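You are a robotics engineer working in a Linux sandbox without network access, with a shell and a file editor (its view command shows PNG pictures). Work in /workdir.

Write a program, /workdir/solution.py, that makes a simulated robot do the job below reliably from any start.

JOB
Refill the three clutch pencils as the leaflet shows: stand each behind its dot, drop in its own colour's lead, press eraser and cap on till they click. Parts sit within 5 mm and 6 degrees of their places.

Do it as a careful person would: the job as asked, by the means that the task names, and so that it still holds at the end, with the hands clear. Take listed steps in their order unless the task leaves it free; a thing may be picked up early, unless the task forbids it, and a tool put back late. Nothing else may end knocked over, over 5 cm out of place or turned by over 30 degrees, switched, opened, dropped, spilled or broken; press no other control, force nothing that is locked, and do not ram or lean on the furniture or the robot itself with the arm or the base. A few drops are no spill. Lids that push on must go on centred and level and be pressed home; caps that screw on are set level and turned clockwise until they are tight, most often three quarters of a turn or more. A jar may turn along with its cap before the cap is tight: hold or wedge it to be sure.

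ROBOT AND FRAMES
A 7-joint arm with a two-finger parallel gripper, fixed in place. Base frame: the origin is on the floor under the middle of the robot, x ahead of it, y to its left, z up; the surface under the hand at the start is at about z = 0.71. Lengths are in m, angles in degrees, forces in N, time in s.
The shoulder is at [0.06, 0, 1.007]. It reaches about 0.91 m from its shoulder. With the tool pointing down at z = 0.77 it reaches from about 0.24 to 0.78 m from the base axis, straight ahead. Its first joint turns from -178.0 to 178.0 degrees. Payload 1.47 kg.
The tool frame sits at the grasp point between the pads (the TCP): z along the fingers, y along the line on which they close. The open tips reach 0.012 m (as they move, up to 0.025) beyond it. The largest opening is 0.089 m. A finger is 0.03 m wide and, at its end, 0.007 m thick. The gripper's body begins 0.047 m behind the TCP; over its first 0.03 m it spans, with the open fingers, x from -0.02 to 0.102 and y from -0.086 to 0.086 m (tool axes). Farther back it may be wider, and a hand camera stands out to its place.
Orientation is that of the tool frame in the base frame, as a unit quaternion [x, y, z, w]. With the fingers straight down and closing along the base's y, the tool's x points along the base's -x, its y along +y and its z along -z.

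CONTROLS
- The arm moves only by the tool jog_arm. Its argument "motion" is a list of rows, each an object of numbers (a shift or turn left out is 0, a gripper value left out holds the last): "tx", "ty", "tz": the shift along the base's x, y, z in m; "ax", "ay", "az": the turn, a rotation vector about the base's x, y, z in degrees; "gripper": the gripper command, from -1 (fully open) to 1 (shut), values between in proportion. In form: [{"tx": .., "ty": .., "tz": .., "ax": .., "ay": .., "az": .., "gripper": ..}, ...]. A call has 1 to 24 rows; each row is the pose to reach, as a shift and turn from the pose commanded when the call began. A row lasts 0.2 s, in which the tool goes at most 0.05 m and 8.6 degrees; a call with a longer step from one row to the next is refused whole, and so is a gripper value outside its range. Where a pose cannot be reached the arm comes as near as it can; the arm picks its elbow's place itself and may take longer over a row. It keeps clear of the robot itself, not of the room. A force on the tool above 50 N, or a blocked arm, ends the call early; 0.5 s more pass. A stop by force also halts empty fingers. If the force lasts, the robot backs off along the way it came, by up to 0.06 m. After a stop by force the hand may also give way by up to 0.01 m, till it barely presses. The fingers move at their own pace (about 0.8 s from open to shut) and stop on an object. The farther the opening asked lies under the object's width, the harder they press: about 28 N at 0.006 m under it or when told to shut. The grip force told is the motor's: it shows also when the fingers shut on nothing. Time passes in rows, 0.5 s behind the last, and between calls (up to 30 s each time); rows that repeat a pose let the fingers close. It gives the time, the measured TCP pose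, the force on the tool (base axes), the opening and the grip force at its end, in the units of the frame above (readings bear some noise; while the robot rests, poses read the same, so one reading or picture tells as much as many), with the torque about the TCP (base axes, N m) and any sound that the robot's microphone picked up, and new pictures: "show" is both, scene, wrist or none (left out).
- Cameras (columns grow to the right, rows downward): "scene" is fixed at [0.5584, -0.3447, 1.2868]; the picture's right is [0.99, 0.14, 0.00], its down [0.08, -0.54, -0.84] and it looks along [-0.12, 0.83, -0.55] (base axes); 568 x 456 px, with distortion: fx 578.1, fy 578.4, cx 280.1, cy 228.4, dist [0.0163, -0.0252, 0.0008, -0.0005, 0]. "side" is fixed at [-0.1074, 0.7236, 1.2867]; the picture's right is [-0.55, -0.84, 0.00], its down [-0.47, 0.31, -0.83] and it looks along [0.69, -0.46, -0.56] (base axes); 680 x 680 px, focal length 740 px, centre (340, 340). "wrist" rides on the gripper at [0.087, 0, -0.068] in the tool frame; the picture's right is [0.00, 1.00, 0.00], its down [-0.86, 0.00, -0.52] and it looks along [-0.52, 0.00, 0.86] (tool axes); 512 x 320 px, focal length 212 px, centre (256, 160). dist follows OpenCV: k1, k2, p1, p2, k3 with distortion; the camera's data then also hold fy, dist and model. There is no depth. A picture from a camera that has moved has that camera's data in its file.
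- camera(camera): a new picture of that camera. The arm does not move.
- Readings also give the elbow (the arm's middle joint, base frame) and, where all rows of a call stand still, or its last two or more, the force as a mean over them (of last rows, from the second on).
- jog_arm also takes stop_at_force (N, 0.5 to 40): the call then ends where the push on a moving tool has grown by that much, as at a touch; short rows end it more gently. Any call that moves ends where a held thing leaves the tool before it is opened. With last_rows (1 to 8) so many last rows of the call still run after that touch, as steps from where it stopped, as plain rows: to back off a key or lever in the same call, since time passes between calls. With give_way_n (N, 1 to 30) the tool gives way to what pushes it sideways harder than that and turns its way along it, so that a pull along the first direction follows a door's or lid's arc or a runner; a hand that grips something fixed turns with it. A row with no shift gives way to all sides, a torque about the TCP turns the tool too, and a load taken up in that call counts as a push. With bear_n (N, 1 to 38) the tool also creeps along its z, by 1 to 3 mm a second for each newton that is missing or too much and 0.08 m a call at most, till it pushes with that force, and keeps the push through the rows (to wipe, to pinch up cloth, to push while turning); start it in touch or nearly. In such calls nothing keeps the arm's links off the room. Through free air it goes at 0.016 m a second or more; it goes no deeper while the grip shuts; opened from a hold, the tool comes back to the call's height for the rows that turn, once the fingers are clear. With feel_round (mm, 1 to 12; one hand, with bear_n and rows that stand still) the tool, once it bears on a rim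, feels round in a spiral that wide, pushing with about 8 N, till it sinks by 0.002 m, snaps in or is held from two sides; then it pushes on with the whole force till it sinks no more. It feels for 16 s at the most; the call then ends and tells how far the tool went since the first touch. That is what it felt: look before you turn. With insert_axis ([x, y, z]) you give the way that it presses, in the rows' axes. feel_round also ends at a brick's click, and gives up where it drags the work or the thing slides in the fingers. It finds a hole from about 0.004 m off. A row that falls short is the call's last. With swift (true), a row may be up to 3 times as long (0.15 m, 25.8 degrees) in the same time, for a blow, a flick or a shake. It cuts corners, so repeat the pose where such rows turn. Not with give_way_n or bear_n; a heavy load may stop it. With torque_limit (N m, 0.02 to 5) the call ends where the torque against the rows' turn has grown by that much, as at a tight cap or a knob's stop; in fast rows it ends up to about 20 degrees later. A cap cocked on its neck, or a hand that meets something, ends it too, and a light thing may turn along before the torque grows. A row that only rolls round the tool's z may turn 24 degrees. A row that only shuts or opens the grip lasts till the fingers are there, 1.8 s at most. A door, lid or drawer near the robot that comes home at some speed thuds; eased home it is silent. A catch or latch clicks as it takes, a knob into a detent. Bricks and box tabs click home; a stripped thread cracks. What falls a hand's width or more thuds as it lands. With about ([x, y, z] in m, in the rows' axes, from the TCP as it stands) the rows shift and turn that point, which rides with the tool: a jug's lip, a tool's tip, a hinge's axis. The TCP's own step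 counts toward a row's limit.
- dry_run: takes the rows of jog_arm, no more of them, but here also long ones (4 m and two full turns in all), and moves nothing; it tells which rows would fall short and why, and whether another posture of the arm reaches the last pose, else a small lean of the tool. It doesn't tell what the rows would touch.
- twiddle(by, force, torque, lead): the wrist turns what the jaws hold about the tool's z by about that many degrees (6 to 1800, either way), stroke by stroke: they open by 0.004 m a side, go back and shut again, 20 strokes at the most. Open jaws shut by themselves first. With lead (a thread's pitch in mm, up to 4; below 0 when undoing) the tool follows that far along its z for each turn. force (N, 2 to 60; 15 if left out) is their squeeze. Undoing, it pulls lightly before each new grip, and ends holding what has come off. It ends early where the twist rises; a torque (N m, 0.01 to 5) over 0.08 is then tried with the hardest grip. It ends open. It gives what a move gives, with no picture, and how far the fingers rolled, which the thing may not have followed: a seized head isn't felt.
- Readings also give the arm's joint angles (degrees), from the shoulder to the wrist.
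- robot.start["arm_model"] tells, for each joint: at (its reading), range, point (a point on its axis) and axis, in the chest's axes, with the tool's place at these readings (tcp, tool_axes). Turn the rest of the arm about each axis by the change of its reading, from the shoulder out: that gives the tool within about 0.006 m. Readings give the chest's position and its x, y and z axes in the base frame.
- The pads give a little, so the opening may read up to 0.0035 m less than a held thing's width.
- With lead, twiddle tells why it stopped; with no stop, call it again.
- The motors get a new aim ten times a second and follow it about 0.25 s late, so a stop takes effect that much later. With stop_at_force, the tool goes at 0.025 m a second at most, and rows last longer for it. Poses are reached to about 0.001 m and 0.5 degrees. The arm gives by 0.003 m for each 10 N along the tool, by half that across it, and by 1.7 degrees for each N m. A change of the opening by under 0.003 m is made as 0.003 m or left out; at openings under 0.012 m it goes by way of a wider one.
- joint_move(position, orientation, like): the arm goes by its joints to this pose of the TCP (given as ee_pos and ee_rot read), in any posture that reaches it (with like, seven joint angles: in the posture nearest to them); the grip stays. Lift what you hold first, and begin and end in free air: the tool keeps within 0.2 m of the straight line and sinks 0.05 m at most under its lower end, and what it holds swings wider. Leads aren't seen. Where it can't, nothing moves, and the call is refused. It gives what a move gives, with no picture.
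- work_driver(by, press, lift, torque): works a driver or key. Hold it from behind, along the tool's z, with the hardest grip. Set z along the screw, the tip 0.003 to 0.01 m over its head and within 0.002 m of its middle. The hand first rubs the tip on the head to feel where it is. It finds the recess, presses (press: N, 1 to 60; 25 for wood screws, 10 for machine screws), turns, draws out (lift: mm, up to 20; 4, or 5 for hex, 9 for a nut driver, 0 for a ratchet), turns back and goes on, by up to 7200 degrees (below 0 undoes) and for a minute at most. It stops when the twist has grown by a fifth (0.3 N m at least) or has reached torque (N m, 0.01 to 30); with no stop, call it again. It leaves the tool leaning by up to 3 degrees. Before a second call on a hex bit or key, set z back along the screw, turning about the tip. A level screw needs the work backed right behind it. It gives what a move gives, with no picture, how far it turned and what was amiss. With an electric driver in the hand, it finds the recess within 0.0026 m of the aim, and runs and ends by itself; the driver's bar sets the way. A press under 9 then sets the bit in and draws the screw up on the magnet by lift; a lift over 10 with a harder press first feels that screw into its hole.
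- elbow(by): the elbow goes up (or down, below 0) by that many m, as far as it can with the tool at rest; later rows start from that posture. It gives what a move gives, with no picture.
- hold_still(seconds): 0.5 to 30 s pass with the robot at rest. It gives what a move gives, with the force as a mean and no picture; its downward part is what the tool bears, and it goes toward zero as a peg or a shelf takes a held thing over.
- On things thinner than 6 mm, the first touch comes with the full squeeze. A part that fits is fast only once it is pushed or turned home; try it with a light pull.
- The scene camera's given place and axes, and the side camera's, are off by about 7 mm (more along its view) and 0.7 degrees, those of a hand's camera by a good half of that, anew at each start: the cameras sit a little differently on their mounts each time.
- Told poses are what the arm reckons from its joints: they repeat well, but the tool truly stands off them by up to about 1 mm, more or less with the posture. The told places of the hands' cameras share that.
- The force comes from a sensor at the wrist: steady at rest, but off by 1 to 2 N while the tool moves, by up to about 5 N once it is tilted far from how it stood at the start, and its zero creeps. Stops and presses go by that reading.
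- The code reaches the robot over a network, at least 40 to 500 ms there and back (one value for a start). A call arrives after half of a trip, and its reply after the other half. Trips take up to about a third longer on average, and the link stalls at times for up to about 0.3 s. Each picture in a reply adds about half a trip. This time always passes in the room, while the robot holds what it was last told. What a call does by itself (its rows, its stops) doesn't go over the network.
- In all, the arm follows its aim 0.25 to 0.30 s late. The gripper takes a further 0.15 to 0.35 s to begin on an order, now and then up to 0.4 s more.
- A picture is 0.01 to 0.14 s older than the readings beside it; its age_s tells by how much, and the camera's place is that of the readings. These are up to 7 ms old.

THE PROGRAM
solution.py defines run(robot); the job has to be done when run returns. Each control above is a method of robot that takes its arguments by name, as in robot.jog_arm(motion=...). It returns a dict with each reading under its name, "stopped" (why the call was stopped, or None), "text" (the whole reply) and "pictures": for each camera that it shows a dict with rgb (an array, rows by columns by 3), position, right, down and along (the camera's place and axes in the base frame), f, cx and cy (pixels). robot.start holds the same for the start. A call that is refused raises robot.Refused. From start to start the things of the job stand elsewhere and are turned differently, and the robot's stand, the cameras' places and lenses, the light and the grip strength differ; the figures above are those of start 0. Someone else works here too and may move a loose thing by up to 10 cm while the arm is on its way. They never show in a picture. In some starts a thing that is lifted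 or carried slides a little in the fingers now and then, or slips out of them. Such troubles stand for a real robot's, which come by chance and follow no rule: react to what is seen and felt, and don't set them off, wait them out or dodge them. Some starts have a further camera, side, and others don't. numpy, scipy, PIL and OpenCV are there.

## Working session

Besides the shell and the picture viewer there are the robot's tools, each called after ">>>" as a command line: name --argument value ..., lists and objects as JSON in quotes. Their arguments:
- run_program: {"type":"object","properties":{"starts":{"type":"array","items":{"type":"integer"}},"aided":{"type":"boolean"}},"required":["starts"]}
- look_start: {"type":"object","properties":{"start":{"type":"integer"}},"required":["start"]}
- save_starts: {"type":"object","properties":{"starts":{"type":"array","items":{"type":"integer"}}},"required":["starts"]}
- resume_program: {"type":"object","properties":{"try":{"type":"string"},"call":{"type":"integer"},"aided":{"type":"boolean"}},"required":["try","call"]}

Start 0 reads:
time: 0.0
ee_pos: [0.2778, 0.3254, 0.9972]
ee_rot: [0.0, 1.0, 0.0, 0.0]
force: [0.0, 0.0, 0.0]
moment: [0.0, 0.0, 0.0]
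opening: 0.0887
gripper_force: 0.1
joint angles: [56.5, -16.1, -0.3, 128.5, -0.1, 67.6, -123.7]
elbow: [0.0429, -0.026, 1.303]
chest position: [-0.0001, -0.0002, 1.0071]
chest axes: [[1.0, 0.0004, 0.0], [-0.0004, 1.0, 0.0], [0.0, 0.0, 1.0]]
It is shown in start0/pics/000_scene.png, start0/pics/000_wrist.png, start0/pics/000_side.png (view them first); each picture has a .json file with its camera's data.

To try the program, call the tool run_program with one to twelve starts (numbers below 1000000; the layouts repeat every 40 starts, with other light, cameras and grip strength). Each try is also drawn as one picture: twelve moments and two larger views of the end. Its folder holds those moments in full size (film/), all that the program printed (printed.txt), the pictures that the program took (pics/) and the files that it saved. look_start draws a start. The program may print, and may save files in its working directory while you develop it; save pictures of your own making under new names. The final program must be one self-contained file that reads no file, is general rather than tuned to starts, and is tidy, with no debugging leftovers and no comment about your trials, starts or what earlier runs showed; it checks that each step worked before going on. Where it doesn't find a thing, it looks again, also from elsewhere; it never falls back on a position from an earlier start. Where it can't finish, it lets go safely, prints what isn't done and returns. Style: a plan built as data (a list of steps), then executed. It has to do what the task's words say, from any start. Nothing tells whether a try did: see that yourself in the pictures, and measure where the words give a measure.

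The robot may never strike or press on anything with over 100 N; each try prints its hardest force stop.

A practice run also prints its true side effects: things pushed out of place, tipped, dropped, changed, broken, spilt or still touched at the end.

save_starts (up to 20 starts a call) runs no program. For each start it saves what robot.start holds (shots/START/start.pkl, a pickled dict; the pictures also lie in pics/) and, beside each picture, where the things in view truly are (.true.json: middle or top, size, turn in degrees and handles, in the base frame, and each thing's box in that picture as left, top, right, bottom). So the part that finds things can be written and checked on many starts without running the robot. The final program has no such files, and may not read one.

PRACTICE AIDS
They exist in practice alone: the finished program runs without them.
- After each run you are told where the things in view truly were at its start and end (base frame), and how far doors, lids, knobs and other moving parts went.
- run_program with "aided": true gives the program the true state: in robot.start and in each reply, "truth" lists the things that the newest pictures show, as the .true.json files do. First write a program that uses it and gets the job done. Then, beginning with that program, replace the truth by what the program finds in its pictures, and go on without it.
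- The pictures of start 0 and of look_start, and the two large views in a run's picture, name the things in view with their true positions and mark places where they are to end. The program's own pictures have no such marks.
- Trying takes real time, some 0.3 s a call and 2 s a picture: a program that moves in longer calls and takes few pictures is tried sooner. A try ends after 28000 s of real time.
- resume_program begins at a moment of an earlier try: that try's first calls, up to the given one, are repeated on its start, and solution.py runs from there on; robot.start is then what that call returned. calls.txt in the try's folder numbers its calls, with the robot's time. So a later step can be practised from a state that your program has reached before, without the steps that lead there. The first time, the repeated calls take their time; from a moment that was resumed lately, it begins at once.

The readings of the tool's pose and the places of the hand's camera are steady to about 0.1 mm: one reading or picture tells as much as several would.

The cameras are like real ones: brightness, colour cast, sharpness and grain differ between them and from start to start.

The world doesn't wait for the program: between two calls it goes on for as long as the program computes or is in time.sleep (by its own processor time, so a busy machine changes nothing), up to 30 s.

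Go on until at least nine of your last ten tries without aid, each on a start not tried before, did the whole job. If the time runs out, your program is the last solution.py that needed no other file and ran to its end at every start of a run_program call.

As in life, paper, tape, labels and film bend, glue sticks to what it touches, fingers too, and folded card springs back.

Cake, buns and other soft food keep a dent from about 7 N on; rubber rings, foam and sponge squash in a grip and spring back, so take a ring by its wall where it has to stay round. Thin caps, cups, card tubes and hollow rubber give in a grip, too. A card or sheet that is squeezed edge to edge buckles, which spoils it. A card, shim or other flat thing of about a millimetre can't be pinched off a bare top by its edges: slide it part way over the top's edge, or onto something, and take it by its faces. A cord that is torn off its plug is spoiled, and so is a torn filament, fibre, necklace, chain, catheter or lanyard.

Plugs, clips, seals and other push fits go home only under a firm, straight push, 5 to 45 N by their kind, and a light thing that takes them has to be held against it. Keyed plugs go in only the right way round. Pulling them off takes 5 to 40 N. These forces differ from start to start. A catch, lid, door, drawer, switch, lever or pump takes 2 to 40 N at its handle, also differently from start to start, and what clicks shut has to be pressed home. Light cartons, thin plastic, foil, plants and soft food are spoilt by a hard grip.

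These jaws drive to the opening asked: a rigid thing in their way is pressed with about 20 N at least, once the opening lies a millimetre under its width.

```bash
cd /workdir; ls -laR . | head -50; cat start0/pics/*.json; nproc; free -g; python3 -V
```

```text
.:
total 16
drwxr-xr-x  4 agent agent 4096 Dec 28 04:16 .
drwxr-xr-x 22 root  root  4096 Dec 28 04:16 ..
drwxr-xr-x  2 agent agent 4096 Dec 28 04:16 pics
drwxr-xr-x  3 agent agent 4096 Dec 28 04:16 start0

./pics:
total 8
drwxr-xr-x 2 agent agent 4096 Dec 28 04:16 .
drwxr-xr-x 4 agent agent 4096 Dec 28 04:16 ..

./start0:
total 12
drwxr-xr-x 3 agent agent 4096 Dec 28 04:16 .
drwxr-xr-x 4 agent agent 4096 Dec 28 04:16 ..
drwxr-xr-x 2 agent agent 4096 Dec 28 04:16 pics

./start0/pics:
total 1412
drwxr-xr-x 2 agent agent   4096 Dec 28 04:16 .
drwxr-xr-x 3 agent agent   4096 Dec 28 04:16 ..
-rw-r--r-- 1 agent agent    277 Jan  1  1970 000_scene.json
-rw-r--r-- 1 agent agent 418356 Jan  1  1970 000_scene.png
-rw-r--r-- 1 agent agent    198 Jan  1  1970 000_side.json
-rw-r--r-- 1 agent agent 750772 Jan  1  1970 000_side.png
-rw-r--r-- 1 agent agent    197 Jan  1  1970 000_wrist.json
-rw-r--r-- 1 agent agent 249287 Jan  1  1970 000_wrist.png
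{"position": [0.5584, -0.3447, 1.2868], "right": [0.9897, 0.1434, 0.0], "down": [0.0782, -0.5397, -0.8382], "along": [-0.1202, 0.8295, -0.5454], "f": 578.1, "cx": 280.1, "cy": 228.4, "fy": 578.4, "dist": [0.0163, -0.0252, 0.0008, -0.0005, 0], "model": "radial", "age_s": 0.115}{"position": [-0.1074, 0.7236, 1.2867], "right": [-0.5497, -0.8354, 0.0], "down": [-0.467, 0.3073, -0.8291], "along": [0.6926, -0.4558, -0.559], "f": 740.5, "cx": 340.0, "cy": 340.0, "age_s": 0.137}{"position": [0.1904, 0.3271, 1.0642], "right": [0.0005, 1.0, -0.0001], "down": [0.8562, -0.0004, 0.5166], "along": [0.5166, -0.0003, -0.8562], "f": 211.7, "cx": 256.0, "cy": 160.0, "age_s": 0.106}2
               total        used        free      shared  buff/cache   available
Mem:               3           0           3           0           0           3
Swap:              0           0           0
Python 3.13.15
```

View /workdir/start0/pics/000_scene.png

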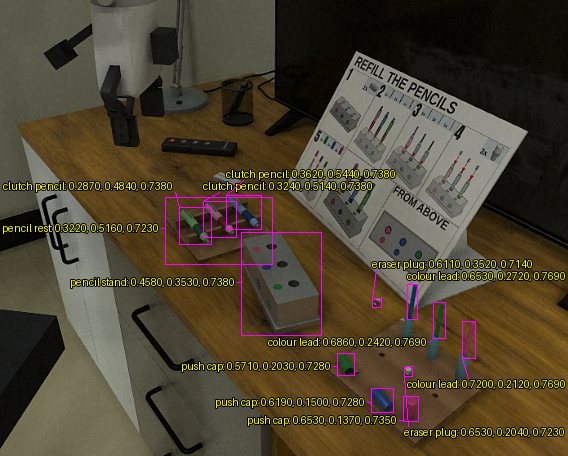

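View /workdir/start0/pics/000_wrist.png

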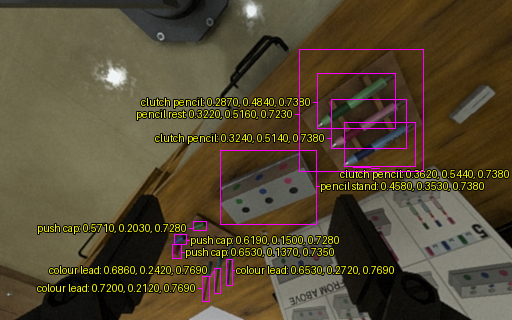

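View /workdir/start0/pics/000_side.png

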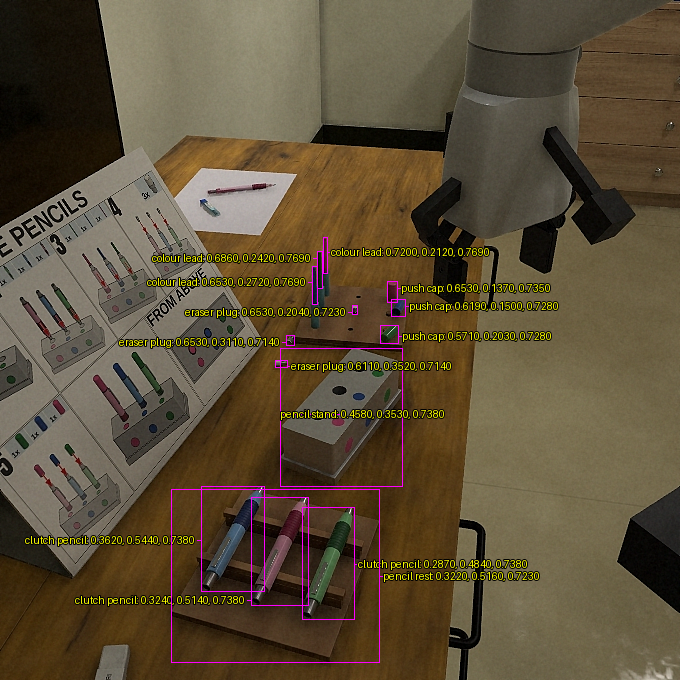

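>>> save_starts --starts '[0,1,2,3,4,5,6,7,8,9,10,11,12,13,14,15,16,17,18,19]'

```text
shots/0: start.pkl, pics/000_scene.true.json, pics/000_wrist.true.json, pics/000_side.true.json
shots/1: start.pkl, pics/000_scene.true.json, pics/000_wrist.true.json, pics/000_side.true.json
shots/2: start.pkl, pics/000_scene.true.json, pics/000_wrist.true.json, pics/000_side.true.json
shots/3: start.pkl, pics/000_scene.true.json, pics/000_wrist.true.json, pics/000_side.true.json
shots/4: start.pkl, pics/000_scene.true.json, pics/000_wrist.true.json, pics/000_side.true.json
shots/5: start.pkl, pics/000_scene.true.json, pics/000_wrist.true.json, pics/000_side.true.json
shots/6: start.pkl, pics/000_scene.true.json, pics/000_wrist.true.json, pics/000_side.true.json
shots/7: start.pkl, pics/000_scene.true.json, pics/000_wrist.true.json, pics/000_side.true.json
shots/8: start.pkl, pics/000_scene.true.json, pics/000_wrist.true.json, pics/000_side.true.json
shots/9: start.pkl, pics/000_scene.true.json, pics/000_wrist.true.json, pics/000_side.true.json
shots/10: start.pkl, pics/000_scene.true.json, pics/000_wrist.true.json, pics/000_side.true.json
shots/11: start.pkl, pics/000_scene.true.json, pics/000_wrist.true.json, pics/000_side.true.json
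shots/12: start.pkl, pics/000_scene.true.json, pics/000_wrist.true.json, pics/000_side.true.json
shots/13: start.pkl, pics/000_scene.true.json, pics/000_wrist.true.json, pics/000_side.true.json
shots/14: start.pkl, pics/000_scene.true.json, pics/000_wrist.true.json, pics/000_side.true.json
shots/15: start.pkl, pics/000_scene.true.json, pics/000_wrist.true.json, pics/000_side.true.json
shots/16: start.pkl, pics/000_scene.true.json, pics/000_wrist.true.json, pics/000_side.true.json
shots/17: start.pkl, pics/000_scene.true.json, pics/000_wrist.true.json, pics/000_side.true.json
shots/18: start.pkl, pics/000_scene.true.json, pics/000_wrist.true.json, pics/000_side.true.json
shots/19: start.pkl, pics/000_scene.true.json, pics/000_wrist.true.json, pics/000_side.true.json
```

>>> save_starts --starts '[20,21,22,23,24,25,26,27,28,29,30,31,32,33,34,35,36,37,38,39]'

```text
shots/20: start.pkl, pics/000_scene.true.json, pics/000_wrist.true.json, pics/000_side.true.json
shots/21: start.pkl, pics/000_scene.true.json, pics/000_wrist.true.json, pics/000_side.true.json
shots/22: start.pkl, pics/000_scene.true.json, pics/000_wrist.true.json, pics/000_side.true.json
shots/23: start.pkl, pics/000_scene.true.json, pics/000_wrist.true.json, pics/000_side.true.json
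shots/24: start.pkl, pics/000_scene.true.json, pics/000_wrist.true.json, pics/000_side.true.json
shots/25: start.pkl, pics/000_scene.true.json, pics/000_wrist.true.json, pics/000_side.true.json
shots/26: start.pkl, pics/000_scene.true.json, pics/000_wrist.true.json, pics/000_side.true.json
shots/27: start.pkl, pics/000_scene.true.json, pics/000_wrist.true.json, pics/000_side.true.json
shots/28: start.pkl, pics/000_scene.true.json, pics/000_wrist.true.json, pics/000_side.true.json
shots/29: start.pkl, pics/000_scene.true.json, pics/000_wrist.true.json, pics/000_side.true.json
shots/30: start.pkl, pics/000_scene.true.json, pics/000_wrist.true.json, pics/000_side.true.json
shots/31: start.pkl, pics/000_scene.true.json, pics/000_wrist.true.json, pics/000_side.true.json
shots/32: start.pkl, pics/000_scene.true.json, pics/000_wrist.true.json, pics/000_side.true.json
shots/33: start.pkl, pics/000_scene.true.json, pics/000_wrist.true.json, pics/000_side.true.json
shots/34: start.pkl, pics/000_scene.true.json, pics/000_wrist.true.json, pics/000_side.true.json
shots/35: start.pkl, pics/000_scene.true.json, pics/000_wrist.true.json, pics/000_side.true.json
shots/36: start.pkl, pics/000_scene.true.json, pics/000_wrist.true.json, pics/000_side.true.json
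shots/37: start.pkl, pics/000_scene.true.json, pics/000_wrist.true.json, pics/000_side.true.json
shots/38: start.pkl, pics/000_scene.true.json, pics/000_wrist.true.json, pics/000_side.true.json
shots/39: start.pkl, pics/000_scene.true.json, pics/000_wrist.true.json, pics/000_side.true.json
```

```bash
cd /workdir; ls shots/0/pics; python3 -c "
import json,pickle
for c in ['scene','side']:
    d=json.load(open(f'shots/0/pics/000_{c}.true.json'))
    print(type(d))
    for t in (d if isinstance(d,list) else d.items()): print(t)
s=pickle.load(open('shots/0/start.pkl','rb'))
for k,v in s.items():
    if k!='pictures': print(k,':',v)
for k,v in s['pictures'].items(): print(k,{a:(b if a!='rgb' else b.shape) for a,b in v.items()})
"; pip list 2>/dev/null
```

```text
000_scene.json
000_scene.png
000_scene.true.json
000_side.json
000_side.png
000_side.true.json
000_wrist.json
000_wrist.png
000_wrist.true.json
<class 'dict'>
('time_s', 0.0)
('things', [{'name': 'pencil stand', 'centre': [0.458, 0.353, 0.738], 'size': [0.176, 0.07, 0.056], 'yaw': -62.0, 'tilt': 0, 'foot_top_z': [0.71, 0.766], 'box': [241, 232, 321, 335]}, {'name': 'clutch pencil', 'centre': [0.324, 0.514, 0.738], 'size': [0.016, 0.014, 0.126], 'yaw': 129.0, 'tilt': 91, 'foot_top_z': [0.729, 0.747], 'box': [203, 201, 236, 237]}, {'name': 'colour lead', 'centre': [0.72, 0.212, 0.769], 'size': [0.006, 0.006, 0.095], 'yaw': -42.0, 'tilt': 0, 'foot_top_z': [0.721, 0.816], 'box': [462, 321, 475, 358]}, {'name': 'clutch pencil', 'centre': [0.362, 0.544, 0.738], 'size': [0.016, 0.014, 0.126], 'yaw': 129.0, 'tilt': 91, 'foot_top_z': [0.729, 0.747], 'box': [226, 195, 261, 229]}, {'name': 'colour lead', 'centre': [0.653, 0.272, 0.769], 'size': [0.006, 0.006, 0.095], 'yaw': -42.0, 'tilt': 0, 'foot_top_z': [0.721, 0.816], 'box':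 [407, 284, 417, 319]}, {'name': 'clutch pencil', 'centre': [0.287, 0.484, 0.738], 'size': [0.016, 0.014, 0.126], 'yaw': 129.0, 'tilt': 91, 'foot_top_z': [0.729, 0.747], 'box': [179, 207, 211, 244]}, {'name': 'colour lead', 'centre': [0.686, 0.242, 0.769], 'size': [0.006, 0.006, 0.095], 'yaw': -42.0, 'tilt': 0, 'foot_top_z': [0.721, 0.816], 'box': [433, 302, 445, 338]}, {'name': 'eraser plug', 'centre': [0.653, 0.311, 0.714], 'size': [0.008, 0.008, 0.016], 'yaw': 43.0, 'tilt': 92, 'foot_top_z': [0.709, 0.719]}, {'name': 'push cap', 'centre': [0.653, 0.137, 0.735], 'size': [0.014, 0.014, 0.028], 'yaw': -42.0, 'tilt': 0, 'foot_top_z': [0.721, 0.749], 'box': [403, 396, 418, 421]}, {'name': 'eraser plug', 'centre': [0.653, 0.204, 0.723], 'size': [0.008, 0.008, 0.016], 'yaw': -42.0, 'tilt': 0, 'foot_top_z': [0.715, 0.731], 'box': [404, 366, 412, 376]}, {'name': 'push cap', 'centre': [0.619, 0.15, 0.728], 'size': [0.014, 0.014, 0.028], 'yaw': -143.0, 'tilt': 90, 'foot_top_z': [0.721, 0.736], 'box': [371, 388, 393, 412]}, {'name': 'eraser plug', 'centre': [0.611, 0.352, 0.714], 'size': [0.008, 0.008, 0.016], 'yaw': -18.0, 'tilt': 92, 'foot_top_z': [0.709, 0.719], 'box': [372, 298, 381, 307]}, {'name': 'push cap', 'centre': [0.571, 0.203, 0.728], 'size': [0.014, 0.014, 0.028], 'yaw': -147.0, 'tilt': 90, 'foot_top_z': [0.721, 0.735], 'box': [337, 353, 354, 375]}, {'name': 'pencil rest', 'centre': [0.322, 0.516, 0.723], 'size': [0.16, 0.15, 0.027], 'yaw': -51.0, 'tilt': 0, 'foot_top_z': [0.71, 0.737], 'box': [165, 197, 272, 264]}])
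<class 'dict'>
('time_s', 0.0)
('things', [{'name': 'pencil stand', 'centre': [0.458, 0.353, 0.738], 'size': [0.176, 0.07, 0.056], 'yaw': -62.0, 'tilt': 0, 'foot_top_z': [0.71, 0.766], 'box': [280, 348, 402, 486]}, {'name': 'clutch pencil', 'centre': [0.324, 0.514, 0.738], 'size': [0.016, 0.014, 0.126], 'yaw': 129.0, 'tilt': 91, 'foot_top_z': [0.729, 0.747], 'box': [251, 497, 308, 605]}, {'name': 'colour lead', 'centre': [0.72, 0.212, 0.769], 'size': [0.006, 0.006, 0.095], 'yaw': -42.0, 'tilt': 0, 'foot_top_z': [0.721, 0.816], 'box': [323, 237, 327, 273]}, {'name': 'clutch pencil', 'centre': [0.362, 0.544, 0.738], 'size': [0.016, 0.014, 0.126], 'yaw': 129.0, 'tilt': 91, 'foot_top_z': [0.729, 0.747], 'box': [201, 486, 264, 591]}, {'name': 'colour lead', 'centre': [0.653, 0.272, 0.769], 'size': [0.006, 0.006, 0.095], 'yaw': -42.0, 'tilt': 0, 'foot_top_z': [0.721, 0.816], 'box': [312, 266, 317, 304]}, {'name': 'clutch pencil', 'centre': [0.287, 0.484, 0.738], 'size': [0.016, 0.014, 0.126], 'yaw': 129.0, 'tilt': 91, 'foot_top_z': [0.729, 0.747], 'box': [302, 507, 354, 619]}, {'name': 'colour lead', 'centre': [0.686, 0.242, 0.769], 'size': [0.006, 0.006, 0.095], 'yaw': -42.0, 'tilt': 0, 'foot_top_z': [0.721, 0.816], 'box': [317, 251, 322, 288]}, {'name': 'eraser plug', 'centre': [0.653, 0.311, 0.714], 'size': [0.008, 0.008, 0.016], 'yaw': 43.0, 'tilt': 92, 'foot_top_z': [0.709, 0.719], 'box': [286, 335, 294, 345]}, {'name': 'push cap', 'centre': [0.653, 0.137, 0.735], 'size': [0.014, 0.014, 0.028], 'yaw': -42.0, 'tilt': 0, 'foot_top_z': [0.721, 0.749], 'box': [387, 281, 397, 302]}, {'name': 'eraser plug', 'centre': [0.653, 0.204, 0.723], 'size': [0.008, 0.008, 0.016], 'yaw': -42.0, 'tilt': 0, 'foot_top_z': [0.715, 0.731], 'box': [352, 305, 357, 314]}, {'name': 'push cap', 'centre':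 [0.619, 0.15, 0.728], 'size': [0.014, 0.014, 0.028], 'yaw': -143.0, 'tilt': 90, 'foot_top_z': [0.721, 0.736], 'box': [391, 299, 405, 316]}, {'name': 'eraser plug', 'centre': [0.611, 0.352, 0.714], 'size': [0.008, 0.008, 0.016], 'yaw': -18.0, 'tilt': 92, 'foot_top_z': [0.709, 0.719], 'box': [275, 360, 287, 367]}, {'name': 'push cap', 'centre': [0.571, 0.203, 0.728], 'size': [0.014, 0.014, 0.028], 'yaw': -147.0, 'tilt': 90, 'foot_top_z': [0.721, 0.735], 'box': [380, 325, 398, 343]}, {'name': 'pencil rest', 'centre': [0.322, 0.516, 0.723], 'size': [0.16, 0.15, 0.027], 'yaw': -51.0, 'tilt': 0, 'foot_top_z': [0.71, 0.737], 'box': [171, 489, 379, 662]}])
stopped : None
text : time: 0.0
ee_pos: [0.2778, 0.3254, 0.9972]
ee_rot: [0.0, 1.0, 0.0, 0.0]
force: [0.0, 0.0, 0.0]
moment: [0.0, 0.0, 0.0]
opening: 0.0887
gripper_force: 0.1
joint angles: [56.5, -16.1, -0.3, 128.5, -0.1, 67.6, -123.7]
elbow: [0.0429, -0.026, 1.303]
chest position: [-0.0001, -0.0002, 1.0071]
chest axes: [[1.0, 0.0004, 0.0], [-0.0004, 1.0, 0.0], [0.0, 0.0, 1.0]]
time : 0.0
ee_pos : [0.2778, 0.3254, 0.9972]
ee_rot : [0.0, 1.0, 0.0, 0.0]
force : [0.0, 0.0, 0.0]
moment : [0.0, 0.0, 0.0]
opening : 0.0887
gripper_force : 0.1
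joint angles : [56.5, -16.1, -0.3, 128.5, -0.1, 67.6, -123.7]
elbow : [0.0429, -0.026, 1.303]
chest position : [-0.0001, -0.0002, 1.0071]
chest axes : [[1.0, 0.0004, 0.0], [-0.0004, 1.0, 0.0], [0.0, 0.0, 1.0]]
arm_model : {'at': [56.54, -16.07, -0.3, 128.51, -0.09, 67.57, -123.68], 'range': [[-175.0, 175.0], [-116.0, 118.0], [-175.0, 175.0], [-3.0, 181.0], [-175.0, 175.0], [-95.0, 178.0], [-175.0, 175.0]], 'point': [[0.06, 0.0, 0.0], [0.06, 0.0, 0.0], [0.0153, -0.0676, 0.2816], [0.0433, -0.0257, 0.2961], [0.2356, 0.2622, 0.2369], [0.2356, 0.2622, 0.2369], [0.2777, 0.3254, 0.1399]], 'axis': [[0.0, 0.0, 1.0], [-0.8343, 0.5513, 0.0], [-0.1526, -0.2309, 0.9609], [-0.8315, 0.5555, 0.0015], [0.513, 0.7688, -0.3818], [-0.8318, 0.555, 0.0], [-0.0002, -0.0002, -1.0]], 'slides': [False, False, False, False, False, False, False], 'tcp': [0.2777, 0.3253, -0.0099], 'tool_axes': [[-1.0, 0.0006, 0.0002], [0.0006, 1.0, -0.0002], [-0.0002, -0.0002, -1.0]]}
scene {'position': array([ 0.5584, -0.3447,  1.2868]), 'right': array([0.9897, 0.1434, 0.    ]), 'down': array([ 0.0782, -0.5397, -0.8382]), 'along': array([-0.1202,  0.8295, -0.5454]), 'f': 578.1, 'cx': 280.1, 'cy': 228.4, 'fy': 578.4, 'dist': array([ 0.0163, -0.0252,  0.0008, -0.0005,  0.    ]), 'model': 'radial', 'age_s': 0.115, 'rgb': (456, 568, 3)}
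wrist {'position': array([0.1904, 0.3271, 1.0642]), 'right': array([ 5.e-04,  1.e+00, -1.e-04]), 'down': array([ 8.562e-01, -4.000e-04,  5.166e-01]), 'along': array([ 5.166e-01, -3.000e-04, -8.562e-01]), 'f': 211.7, 'cx': 256.0, 'cy': 160.0, 'age_s': 0.106, 'rgb': (320, 512, 3)}
side {'position': array([-0.1074,  0.7236,  1.2867]), 'right': array([-0.5497, -0.8354,  0.    ]), 'down': array([-0.467 ,  0.3073, -0.8291]), 'along': array([ 0.6926, -0.4558, -0.559 ]), 'f': 740.5, 'cx': 340.0, 'cy': 340.0, 'age_s': 0.137, 'rgb': (680, 680, 3)}
```

```bash
cd /workdir; mkdir -p tmp; cat > tmp/overview.py <<'E'
import json,pickle,numpy as np,glob
for s in range(40):
    st=pickle.load(open(f'shots/{s}/start.pkl','rb'))
    T={}
    for f in glob.glob(f'shots/{s}/pics/*.true.json'):
        for t in json.load(open(f))['things']:
            T[(t['name'],tuple(t['centre']))]=t
    print('==',s,list(st['pictures']),st['ee_pos'],st['ee_rot'],st['chest position'], 'sc',st['pictures']['scene']['position'],st['pictures']['scene']['rgb'].shape, st['pictures']['wrist']['f'],st['pictures']['wrist']['rgb'].shape)
    if s<8:
      for k in sorted(T): t=T[k]; print('   ',t['name'],t['centre'],t['size'],t['yaw'],t['tilt'],t['foot_top_z'])
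E
python3 tmp/overview.py
```

```text
== 0 ['scene', 'wrist', 'side'] [0.2778, 0.3254, 0.9972] [0.0, 1.0, 0.0, 0.0] [-0.0001, -0.0002, 1.0071] sc [ 0.5584 -0.3447  1.2868] (456, 568, 3) 211.7 (320, 512, 3)
    clutch pencil [0.287, 0.484, 0.738] [0.016, 0.014, 0.126] 129.0 91 [0.729, 0.747]
    clutch pencil [0.324, 0.514, 0.738] [0.016, 0.014, 0.126] 129.0 91 [0.729, 0.747]
    clutch pencil [0.362, 0.544, 0.738] [0.016, 0.014, 0.126] 129.0 91 [0.729, 0.747]
    colour lead [0.653, 0.272, 0.769] [0.006, 0.006, 0.095] -42.0 0 [0.721, 0.816]
    colour lead [0.686, 0.242, 0.769] [0.006, 0.006, 0.095] -42.0 0 [0.721, 0.816]
    colour lead [0.72, 0.212, 0.769] [0.006, 0.006, 0.095] -42.0 0 [0.721, 0.816]
    eraser plug [0.611, 0.352, 0.714] [0.008, 0.008, 0.016] -18.0 92 [0.709, 0.719]
    eraser plug [0.653, 0.204, 0.723] [0.008, 0.008, 0.016] -42.0 0 [0.715, 0.731]
    eraser plug [0.653, 0.311, 0.714] [0.008, 0.008, 0.016] 43.0 92 [0.709, 0.719]
    pencil rest [0.322, 0.516, 0.723] [0.16, 0.15, 0.027] -51.0 0 [0.71, 0.737]
    pencil stand [0.458, 0.353, 0.738] [0.176, 0.07, 0.056] -62.0 0 [0.71, 0.766]
    push cap [0.571, 0.203, 0.728] [0.014, 0.014, 0.028] -147.0 90 [0.721, 0.735]
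    push cap [0.619, 0.15, 0.728] [0.014, 0.014, 0.028] -143.0 90 [0.721, 0.736]
    push cap [0.653, 0.137, 0.735] [0.014, 0.014, 0.028] -42.0 0 [0.721, 0.749]
== 1 ['scene', 'wrist', 'side'] [0.2281, 0.3153, 1.0226] [-0.001, 1.0, -0.001, 0.001] [-0.0, -0.0001, 1.007] sc [ 0.5227 -0.343   1.3487] (456, 568, 3) 211.7 (320, 512, 3)
    clutch pencil [0.118, 0.434, 0.738] [0.016, 0.014, 0.126] 144.0 91 [0.729, 0.747]
    clutch pencil [0.147, 0.472, 0.738] [0.016, 0.014, 0.126] 144.0 91 [0.729, 0.747]
    clutch pencil [0.175, 0.511, 0.738] [0.016, 0.014, 0.126] 144.0 91 [0.729, 0.747]
    colour lead [0.52, 0.258, 0.769] [0.006, 0.006, 0.095] -45.0 0 [0.721, 0.816]
    colour lead [0.551, 0.226, 0.769] [0.006, 0.006, 0.095] -45.0 0 [0.721, 0.816]
    colour lead [0.583, 0.195, 0.769] [0.006, 0.006, 0.095] -45.0 0 [0.721, 0.816]
    eraser plug [0.484, 0.223, 0.723] [0.008, 0.008, 0.016] -45.0 0 [0.715, 0.731]
    eraser plug [0.491, 0.28, 0.714] [0.008, 0.008, 0.016] 120.0 92 [0.709, 0.719]
    eraser plug [0.616, 0.177, 0.714] [0.008, 0.008, 0.016] -32.0 92 [0.709, 0.719]
    pencil leaflet [0.551, 0.489, 0.843] [0.42, 0.193, 0.265] -56.0 0 [0.71, 0.975]
    pencil rest [0.144, 0.474, 0.723] [0.16, 0.15, 0.027] -36.0 0 [0.71, 0.737]
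    pencil stand [0.372, 0.359, 0.738] [0.176, 0.07, 0.056] -24.0 0 [0.71, 0.766]
    push cap [0.449, 0.188, 0.735] [0.014, 0.014, 0.028] -45.0 0 [0.721, 0.749]
    push cap [0.494, 0.158, 0.728] [0.014, 0.014, 0.028] 20.0 90 [0.721, 0.735]
    push cap [0.513, 0.124, 0.735] [0.014, 0.014, 0.028] -45.0 0 [0.721, 0.749]
    refill rack [0.516, 0.191, 0.735] [0.15, 0.15, 0.05] -45.0 0 [0.71, 0.76]
== 2 ['scene', 'wrist', 'side'] [0.4589, -0.0593, 0.9774] [-0.001, 1.0, -0.001, 0.0] [-0.0002, -0.0, 1.0069] sc [-0.2098  0.575   1.3978] (456, 568, 3) 211.7 (320, 512, 3)
    clutch pencil [0.277, 0.52, 0.738] [0.016, 0.014, 0.126] 117.0 91 [0.729, 0.747]
    clutch pencil [0.32, 0.542, 0.738] [0.016, 0.014, 0.126] 117.0 91 [0.729, 0.747]
    clutch pencil [0.362, 0.564, 0.738] [0.016, 0.014, 0.126] 117.0 91 [0.729, 0.747]
    colour lead [0.667, 0.332, 0.769] [0.006, 0.006, 0.095] -45.0 0 [0.721, 0.816]
    colour lead [0.699, 0.3, 0.769] [0.006, 0.006, 0.095] -45.0 0 [0.721, 0.816]
    colour lead [0.731, 0.269, 0.769] [0.006, 0.006, 0.095] -45.0 0 [0.721, 0.816]
    eraser plug [0.489, 0.276, 0.714] [0.008, 0.008, 0.016] 15.0 92 [0.71, 0.719]
    eraser plug [0.644, 0.363, 0.714] [0.008, 0.008, 0.016] -82.0 92 [0.709, 0.719]
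    eraser plug [0.736, 0.221, 0.714] [0.008, 0.008, 0.016] -46.0 92 [0.708, 0.72]
    pencil stand [0.522, 0.452, 0.738] [0.176, 0.07, 0.056] 16.0 0 [0.71, 0.766]
    push cap [0.596, 0.261, 0.735] [0.014, 0.014, 0.028] -45.0 0 [0.721, 0.749]
    push cap [0.628, 0.229, 0.735] [0.014, 0.014, 0.028] -45.0 0 [0.721, 0.749]
    push cap [0.682, 0.198, 0.728] [0.014, 0.014, 0.028] -133.0 89 [0.721, 0.735]
== 3 ['scene', 'wrist', 'side'] [0.2851, 0.3224, 0.9846] [0.001, 1.0, 0.002, 0.0] [0.0001, -0.0001, 1.007] sc [ 0.412  -0.4554  1.3249] (456, 568, 3) 211.7 (320, 512, 3)
    clutch pencil [0.317, 0.346, 0.738] [0.016, 0.014, 0.126] 120.0 91 [0.729, 0.747]
    clutch pencil [0.359, 0.37, 0.738] [0.016, 0.014, 0.126] 120.0 91 [0.729, 0.747]
    clutch pencil [0.4, 0.394, 0.738] [0.016, 0.014, 0.126] 120.0 91 [0.729, 0.747]
    colour lead [0.653, 0.148, 0.769] [0.006, 0.006, 0.095] -40.0 0 [0.721, 0.816]
    colour lead [0.687, 0.119, 0.769] [0.006, 0.006, 0.095] -40.0 0 [0.721, 0.816]
    colour lead [0.721, 0.09, 0.769] [0.006, 0.006, 0.095] -40.0 0 [0.721, 0.816]
    eraser [0.332, 0.587, 0.716] [0.062, 0.022, 0.012] -30.0 0 [0.71, 0.722]
    eraser plug [0.62, 0.11, 0.723] [0.008, 0.008, 0.016] -40.0 0 [0.715, 0.731]
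    eraser plug [0.653, 0.242, 0.714] [0.008, 0.008, 0.016] 22.0 92 [0.71, 0.719]
    eraser plug [0.655, 0.081, 0.723] [0.008, 0.008, 0.016] -40.0 0 [0.715, 0.731]
    pencil leaflet [0.638, 0.472, 0.843] [0.42, 0.193, 0.265] -50.0 0 [0.71, 0.975]
    pencil rest [0.357, 0.373, 0.723] [0.16, 0.15, 0.027] -60.0 0 [0.71, 0.737]
    pencil stand [0.504, 0.227, 0.738] [0.176, 0.07, 0.056] 4.0 0 [0.71, 0.766]
    push cap [0.598, 0.077, 0.728] [0.014, 0.014, 0.028] 18.0 90 [0.721, 0.735]
    push cap [0.622, 0.043, 0.735] [0.014, 0.014, 0.028] -40.0 0 [0.721, 0.749]
    push cap [0.656, 0.014, 0.735] [0.014, 0.014, 0.028] -40.0 0 [0.721, 0.749]
== 4 ['scene', 'wrist', 'side'] [0.3626, 0.1321, 1.068] [0.0, 1.0, 0.0, 0.0] [-0.0001, 0.0, 1.0072] sc [ 0.6292 -0.3856  1.3561] (456, 568, 3) 211.7 (320, 512, 3)
    clutch pencil [0.149, 0.433, 0.738] [0.016, 0.014, 0.126] 161.0 91 [0.729, 0.747]
    clutch pencil [0.165, 0.478, 0.738] [0.016, 0.014, 0.126] 161.0 91 [0.729, 0.747]
    clutch pencil [0.18, 0.523, 0.738] [0.016, 0.014, 0.126] 161.0 91 [0.729, 0.747]
    colour lead [0.555, 0.223, 0.769] [0.006, 0.006, 0.095] -45.0 0 [0.721, 0.816]
    colour lead [0.587, 0.191, 0.769] [0.006, 0.006, 0.095] -45.0 0 [0.721, 0.816]
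    colour lead [0.619, 0.159, 0.769] [0.006, 0.006, 0.095] -45.0 0 [0.721, 0.816]
    eraser plug [0.552, 0.156, 0.723] [0.008, 0.008, 0.016] -45.0 0 [0.715, 0.731]
    eraser plug [0.613, 0.214, 0.714] [0.008, 0.008, 0.016] -140.0 92 [0.71, 0.719]
    eraser plug [0.681, 0.161, 0.714] [0.008, 0.008, 0.016] -37.0 92 [0.709, 0.719]
    pencil stand [0.376, 0.282, 0.738] [0.176, 0.07, 0.056] 167.0 0 [0.71, 0.766]
    push cap [0.47, 0.147, 0.728] [0.014, 0.014, 0.028] 152.0 90 [0.721, 0.736]
    push cap [0.516, 0.12, 0.735] [0.014, 0.014, 0.028] -45.0 0 [0.721, 0.749]
    push cap [0.548, 0.088, 0.735] [0.014, 0.014, 0.028] -45.0 0 [0.721, 0.749]
    refill rack [0.552, 0.156, 0.735] [0.15, 0.15, 0.05] -45.0 0 [0.71, 0.76]
== 5 ['scene', 'wrist', 'side'] [0.4406, 0.1405, 1.0216] [0.0, 1.0, 0.0, 0.001] [-0.0, 0.0, 1.0071] sc [ 0.5928 -0.3639  1.0671] (456, 568, 3) 211.7 (320, 512, 3)
    clutch pencil [0.237, 0.536, 0.738] [0.016, 0.014, 0.126] 149.0 91 [0.729, 0.747]
    clutch pencil [0.262, 0.577, 0.738] [0.016, 0.014, 0.126] 149.0 91 [0.729, 0.747]
    clutch pencil [0.287, 0.618, 0.738] [0.016, 0.014, 0.126] 149.0 91 [0.729, 0.747]
    colour lead [0.661, 0.329, 0.769] [0.006, 0.006, 0.095] -45.0 0 [0.721, 0.816]
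    colour lead [0.693, 0.297, 0.769] [0.006, 0.006, 0.095] -45.0 0 [0.721, 0.816]
    colour lead [0.725, 0.265, 0.769] [0.006, 0.006, 0.095] -45.0 0 [0.721, 0.816]
    eraser plug [0.607, 0.362, 0.714] [0.008, 0.008, 0.016] -126.0 92 [0.709, 0.719]
    eraser plug [0.626, 0.294, 0.723] [0.008, 0.008, 0.016] -45.0 0 [0.715, 0.731]
    eraser plug [0.707, 0.33, 0.714] [0.008, 0.008, 0.016] 27.0 92 [0.708, 0.72]
    pencil stand [0.49, 0.387, 0.738] [0.176, 0.07, 0.056] 72.0 0 [0.71, 0.766]
    push cap [0.59, 0.258, 0.735] [0.014, 0.014, 0.028] -45.0 0 [0.721, 0.749]
    push cap [0.622, 0.227, 0.735] [0.014, 0.014, 0.028] -45.0 0 [0.721, 0.749]
    push cap [0.654, 0.195, 0.735] [0.014, 0.014, 0.028] -45.0 0 [0.721, 0.749]
    refill rack [0.658, 0.262, 0.735] [0.15, 0.15, 0.05] -45.0 0 [0.71, 0.76]
== 6 ['scene', 'wrist', 'side'] [0.458, 0.0677, 0.9922] [0.001, 1.0, 0.0, 0.0] [-0.0001, 0.0003, 1.0071] sc [-0.2016  0.6135  1.3147] (456, 568, 3) 211.7 (320, 512, 3)
    clutch pencil [0.297, 0.503, 0.738] [0.016, 0.014, 0.126] 134.0 91 [0.729, 0.747]
    clutch pencil [0.332, 0.537, 0.738] [0.016, 0.014, 0.126] 134.0 91 [0.729, 0.747]
    clutch pencil [0.366, 0.57, 0.738] [0.016, 0.014, 0.126] 134.0 91 [0.729, 0.747]
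    colour lead [0.696, 0.311, 0.769] [0.006, 0.006, 0.095] -45.0 0 [0.721, 0.816]
    colour lead [0.727, 0.279, 0.769] [0.006, 0.006, 0.095] -45.0 0 [0.721, 0.816]
    colour lead [0.759, 0.247, 0.769] [0.006, 0.006, 0.095] -45.0 0 [0.721, 0.816]
    eraser plug [0.661, 0.139, 0.714] [0.008, 0.008, 0.016] 172.0 92 [0.709, 0.719]
    eraser plug [0.728, 0.147, 0.714] [0.008, 0.008, 0.016] 37.0 92 [0.71, 0.719]
    eraser plug [0.835, 0.257, 0.714] [0.008, 0.008, 0.016] 81.0 92 [0.709, 0.719]
    pencil stand [0.538, 0.361, 0.738] [0.176, 0.07, 0.056] -68.0 0 [0.71, 0.766]
    push cap [0.625, 0.24, 0.735] [0.014, 0.014, 0.028] -45.0 0 [0.721, 0.749]
    push cap [0.676, 0.204, 0.728] [0.014, 0.014, 0.028] -170.0 89 [0.721, 0.735]
    push cap [0.688, 0.177, 0.735] [0.014, 0.014, 0.028] -45.0 0 [0.721, 0.749]
    refill rack [0.692, 0.244, 0.735] [0.15, 0.15, 0.05] -45.0 0 [0.71, 0.76]
== 7 ['scene', 'wrist', 'side'] [0.5259, -0.019, 1.0097] [-0.001, 1.0, 0.0, 0.0] [-0.0, 0.0001, 1.007] sc [0.1866 0.0333 1.6351] (456, 568, 3) 211.7 (320, 512, 3)
    clutch pencil [0.174, 0.45, 0.738] [0.016, 0.014, 0.126] 135.0 91 [0.729, 0.747]
    clutch pencil [0.208, 0.484, 0.738] [0.016, 0.014, 0.126] 135.0 91 [0.729, 0.747]
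    clutch pencil [0.242, 0.518, 0.738] [0.016, 0.014, 0.126] 135.0 91 [0.729, 0.747]
    colour lead [0.59, 0.258, 0.769] [0.006, 0.006, 0.095] -45.0 0 [0.721, 0.816]
    colour lead [0.622, 0.227, 0.769] [0.006, 0.006, 0.095] -45.0 0 [0.721, 0.816]
    colour lead [0.654, 0.195, 0.769] [0.006, 0.006, 0.095] -45.0 0 [0.721, 0.816]
    eraser plug [0.462, 0.199, 0.714] [0.008, 0.008, 0.016] 145.0 92 [0.708, 0.72]
    eraser plug [0.567, 0.082, 0.714] [0.008, 0.008, 0.016] 174.0 92 [0.709, 0.719]
    eraser plug [0.631, 0.265, 0.714] [0.008, 0.008, 0.016] 26.0 92 [0.708, 0.72]
    pencil stand [0.41, 0.334, 0.738] [0.176, 0.07, 0.056] 106.0 0 [0.71, 0.766]
    push cap [0.52, 0.188, 0.735] [0.014, 0.014, 0.028] -45.0 0 [0.721, 0.749]
    push cap [0.551, 0.156, 0.735] [0.014, 0.014, 0.028] -45.0 0 [0.721, 0.749]
    push cap [0.583, 0.124, 0.735] [0.014, 0.014, 0.028] -45.0 0 [0.721, 0.749]
    refill rack [0.587, 0.191, 0.735] [0.15, 0.15, 0.05] -45.0 0 [0.71, 0.76]
== 8 ['scene', 'wrist', 'side'] [0.0899, 0.3737, 1.0676] [-0.001, 1.0, -0.001, 0.0] [-0.0001, -0.0001, 1.0069] sc [ 0.6557 -0.2022  1.4264] (456, 568, 3) 211.7 (320, 512, 3)
== 9 ['scene', 'wrist', 'side'] [0.1369, 0.3484, 1.0431] [0.0, 1.0, -0.001, 0.0] [-0.0001, -0.0, 1.0071] sc [ 0.5937 -0.1408  1.5332] (456, 568, 3) 211.7 (320, 512, 3)
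== 10 ['scene', 'wrist', 'side'] [0.22, 0.3317, 1.0646] [-0.001, 1.0, 0.0, 0.0] [0.0002, 0.0001, 1.0072] sc [ 0.4546 -0.2384  1.5144] (456, 568, 3) 211.7 (320, 512, 3)
== 11 ['scene', 'wrist', 'side'] [0.4327, 0.121, 1.0337] [0.0, 1.0, -0.001, 0.0] [0.0001, 0.0, 1.0069] sc [ 0.4149 -0.4322  1.3726] (456, 568, 3) 211.7 (320, 512, 3)
== 12 ['scene', 'wrist', 'side'] [0.2281, 0.359, 1.0095] [0.0, 1.0, 0.0, 0.0] [0.0, -0.0, 1.0071] sc [ 0.3359 -0.1637  1.5632] (456, 568, 3) 211.7 (320, 512, 3)
== 13 ['scene', 'wrist', 'side'] [0.4492, 0.035, 1.0538] [-0.001, 1.0, 0.0, 0.0] [0.0001, 0.0001, 1.0071] sc [0.1295 0.1268 1.6475] (456, 568, 3) 211.7 (320, 512, 3)
== 14 ['scene', 'wrist', 'side'] [0.1154, 0.455, 1.0689] [0.0, 1.0, 0.0, 0.0] [0.0003, -0.0001, 1.007] sc [ 0.5298 -0.0984  1.4832] (456, 568, 3) 211.7 (320, 512, 3)
== 15 ['scene', 'wrist', 'side'] [0.3632, 0.147, 1.0231] [-0.001, 1.0, 0.0, 0.0] [0.0001, -0.0001, 1.007] sc [0.4519 0.0274 1.6698] (456, 568, 3) 211.7 (320, 512, 3)
== 16 ['scene', 'wrist', 'side'] [0.4139, 0.2388, 1.0452] [0.0, 1.0, -0.001, 0.0] [-0.0001, 0.0001, 1.0069] sc [ 0.6337 -0.2008  1.4784] (456, 568, 3) 211.7 (320, 512, 3)
== 17 ['scene', 'wrist', 'side'] [0.268, 0.3396, 1.0528] [-0.001, 1.0, 0.001, 0.0] [-0.0, 0.0, 1.0069] sc [ 0.4749 -0.2506  1.3864] (456, 568, 3) 211.7 (320, 512, 3)
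== 18 ['scene', 'wrist', 'side'] [0.4975, -0.1937, 0.9901] [-0.001, 1.0, 0.0, 0.0] [0.0, -0.0001, 1.0071] sc [ 0.6988 -0.4019  1.4601] (456, 568, 3) 211.7 (320, 512, 3)
== 19 ['scene', 'wrist', 'side'] [0.0535, 0.3716, 0.9958] [-0.001, 1.0, 0.0, 0.001] [-0.0002, -0.0, 1.0069] sc [ 0.4157 -0.2544  1.4396] (456, 568, 3) 211.7 (320, 512, 3)
== 20 ['scene', 'wrist', 'side'] [0.2161, 0.4033, 1.0208] [0.0, 1.0, 0.0, 0.0] [-0.0, -0.0, 1.007] sc [ 0.6731 -0.2238  1.3838] (456, 568, 3) 211.7 (320, 512, 3)
== 21 ['scene', 'wrist', 'side'] [0.4488, -0.1138, 1.0481] [-0.001, 1.0, 0.0, 0.0] [0.0, 0.0001, 1.0071] sc [0.3171 0.0833 1.7355] (456, 568, 3) 211.7 (320, 512, 3)
== 22 ['scene', 'wrist', 'side'] [0.4202, 0.3292, 1.0574] [-0.002, 1.0, 0.001, 0.001] [0.0, -0.0002, 1.0071] sc [ 0.7248 -0.2286  1.3871] (456, 568, 3) 211.7 (320, 512, 3)
== 23 ['scene', 'wrist', 'side'] [0.4599, -0.0547, 1.0003] [-0.001, 1.0, 0.0, 0.0] [0.0, 0.0002, 1.007] sc [ 0.6336 -0.321   1.4179] (456, 568, 3) 211.7 (320, 512, 3)
== 24 ['scene', 'wrist', 'side'] [0.3935, 0.3614, 1.0604] [0.0, 1.0, 0.0, 0.0] [-0.0, -0.0, 1.007] sc [ 0.4895 -0.3218  1.479 ] (456, 568, 3) 211.7 (320, 512, 3)
== 25 ['scene', 'wrist', 'side'] [0.447, 0.1227, 0.9937] [0.0, 1.0, -0.001, 0.001] [-0.0001, 0.0002, 1.0069] sc [-0.2953  0.5365  1.4621] (456, 568, 3) 211.7 (320, 512, 3)
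== 26 ['scene', 'wrist', 'side'] [0.3985, 0.2581, 1.0393] [0.0, 1.0, 0.0, 0.0] [0.0001, -0.0002, 1.0071] sc [0.3562 0.6266 1.6957] (456, 568, 3) 211.7 (320, 512, 3)
== 27 ['scene', 'wrist', 'side'] [0.4619, -0.0327, 0.9958] [-0.001, 1.0, 0.0, 0.0] [-0.0, 0.0001, 1.0068] sc [ 0.6895 -0.3426  1.4065] (456, 568, 3) 211.7 (320, 512, 3)
== 28 ['scene', 'wrist', 'side'] [0.4563, 0.0421, 0.971] [0.0, 1.0, 0.0, 0.0] [-0.0001, -0.0001, 1.0069] sc [-0.443   0.3448  1.8316] (456, 568, 3) 211.7 (320, 512, 3)
== 29 ['scene', 'wrist', 'side'] [0.4575, -0.0717, 0.9952] [-0.001, 1.0, -0.003, -0.002] [0.0, -0.0, 1.0071] sc [ 0.7961 -0.3414  1.294 ] (456, 568, 3) 211.7 (320, 512, 3)
== 30 ['scene', 'wrist', 'side'] [0.1263, 0.4097, 0.9722] [-0.001, 1.0, 0.0, 0.0] [-0.0001, -0.0002, 1.0071] sc [ 0.5151 -0.0972  1.5179] (456, 568, 3) 211.7 (320, 512, 3)
== 31 ['scene', 'wrist', 'side'] [0.424, -0.0152, 1.0512] [0.0, 1.0, 0.0, 0.0] [0.0001, 0.0001, 1.0071] sc [ 0.68   -0.2162  1.4609] (456, 568, 3) 211.7 (320, 512, 3)
== 32 ['scene', 'wrist', 'side'] [0.4634, 0.2655, 0.9775] [0.0, 1.0, 0.0, 0.0] [0.0, -0.0002, 1.007] sc [ 0.6438 -0.2821  1.3529] (456, 568, 3) 211.7 (320, 512, 3)
== 33 ['scene', 'wrist', 'side'] [0.1731, 0.4219, 0.9787] [-0.001, 1.0, 0.0, 0.0] [-0.0, -0.0002, 1.007] sc [ 0.4101 -0.2698  1.3008] (456, 568, 3) 211.7 (320, 512, 3)
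== 34 ['scene', 'wrist', 'side'] [0.47, 0.2538, 1.0044] [-0.001, 1.0, 0.0, 0.0] [-0.0, -0.0002, 1.0071] sc [ 0.5822 -0.3528  1.2974] (456, 568, 3) 211.7 (320, 512, 3)
== 35 ['scene', 'wrist', 'side'] [0.4596, 0.0501, 0.9982] [-0.001, 1.0, 0.001, -0.001] [0.0001, 0.0001, 1.007] sc [0.8569 0.483  1.5143] (456, 568, 3) 211.7 (320, 512, 3)
== 36 ['scene', 'wrist', 'side'] [0.0933, 0.4424, 1.0024] [0.0, 1.0, 0.0, 0.0] [0.0, -0.0002, 1.0071] sc [ 0.6294 -0.2803  1.3699] (456, 568, 3) 211.7 (320, 512, 3)
== 37 ['scene', 'wrist', 'side'] [0.1362, 0.3382, 1.011] [-0.001, 1.0, -0.001, 0.0] [0.0, 0.0001, 1.0071] sc [ 0.5053 -0.4144  1.4059] (456, 568, 3) 211.7 (320, 512, 3)
== 38 ['scene', 'wrist', 'side'] [0.4179, 0.0543, 1.076] [-0.001, 1.0, 0.001, 0.0] [0.0, -0.0001, 1.0071] sc [ 0.6536 -0.3712  1.2882] (456, 568, 3) 211.7 (320, 512, 3)
== 39 ['scene', 'wrist', 'side'] [0.0619, 0.478, 1.0717] [0.0, 1.0, -0.001, 0.0] [-0.0001, -0.0001, 1.007] sc [ 0.5254 -0.236   1.401 ] (456, 568, 3) 211.7 (320, 512, 3)
```

```bash
cd /workdir; python3 -c "
from PIL import Image
a=Image.open('shots/0/pics/000_side.png'); print(a.size)
a.crop((0,130,420,680)).resize((1260,1650),Image.LANCZOS).save('tmp/a.png')
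ims=[Image.open(f'shots/{s}/pics/000_scene.png').resize((568,456)) for s in range(1,10)]
W=Image.new('RGB',(568*3,456*3))
for i,m in enumerate(ims): W.paste(m,((i%3)*568,(i//3)*456))
W.save('tmp/b.png')
"
```

```text
(680, 680)
```

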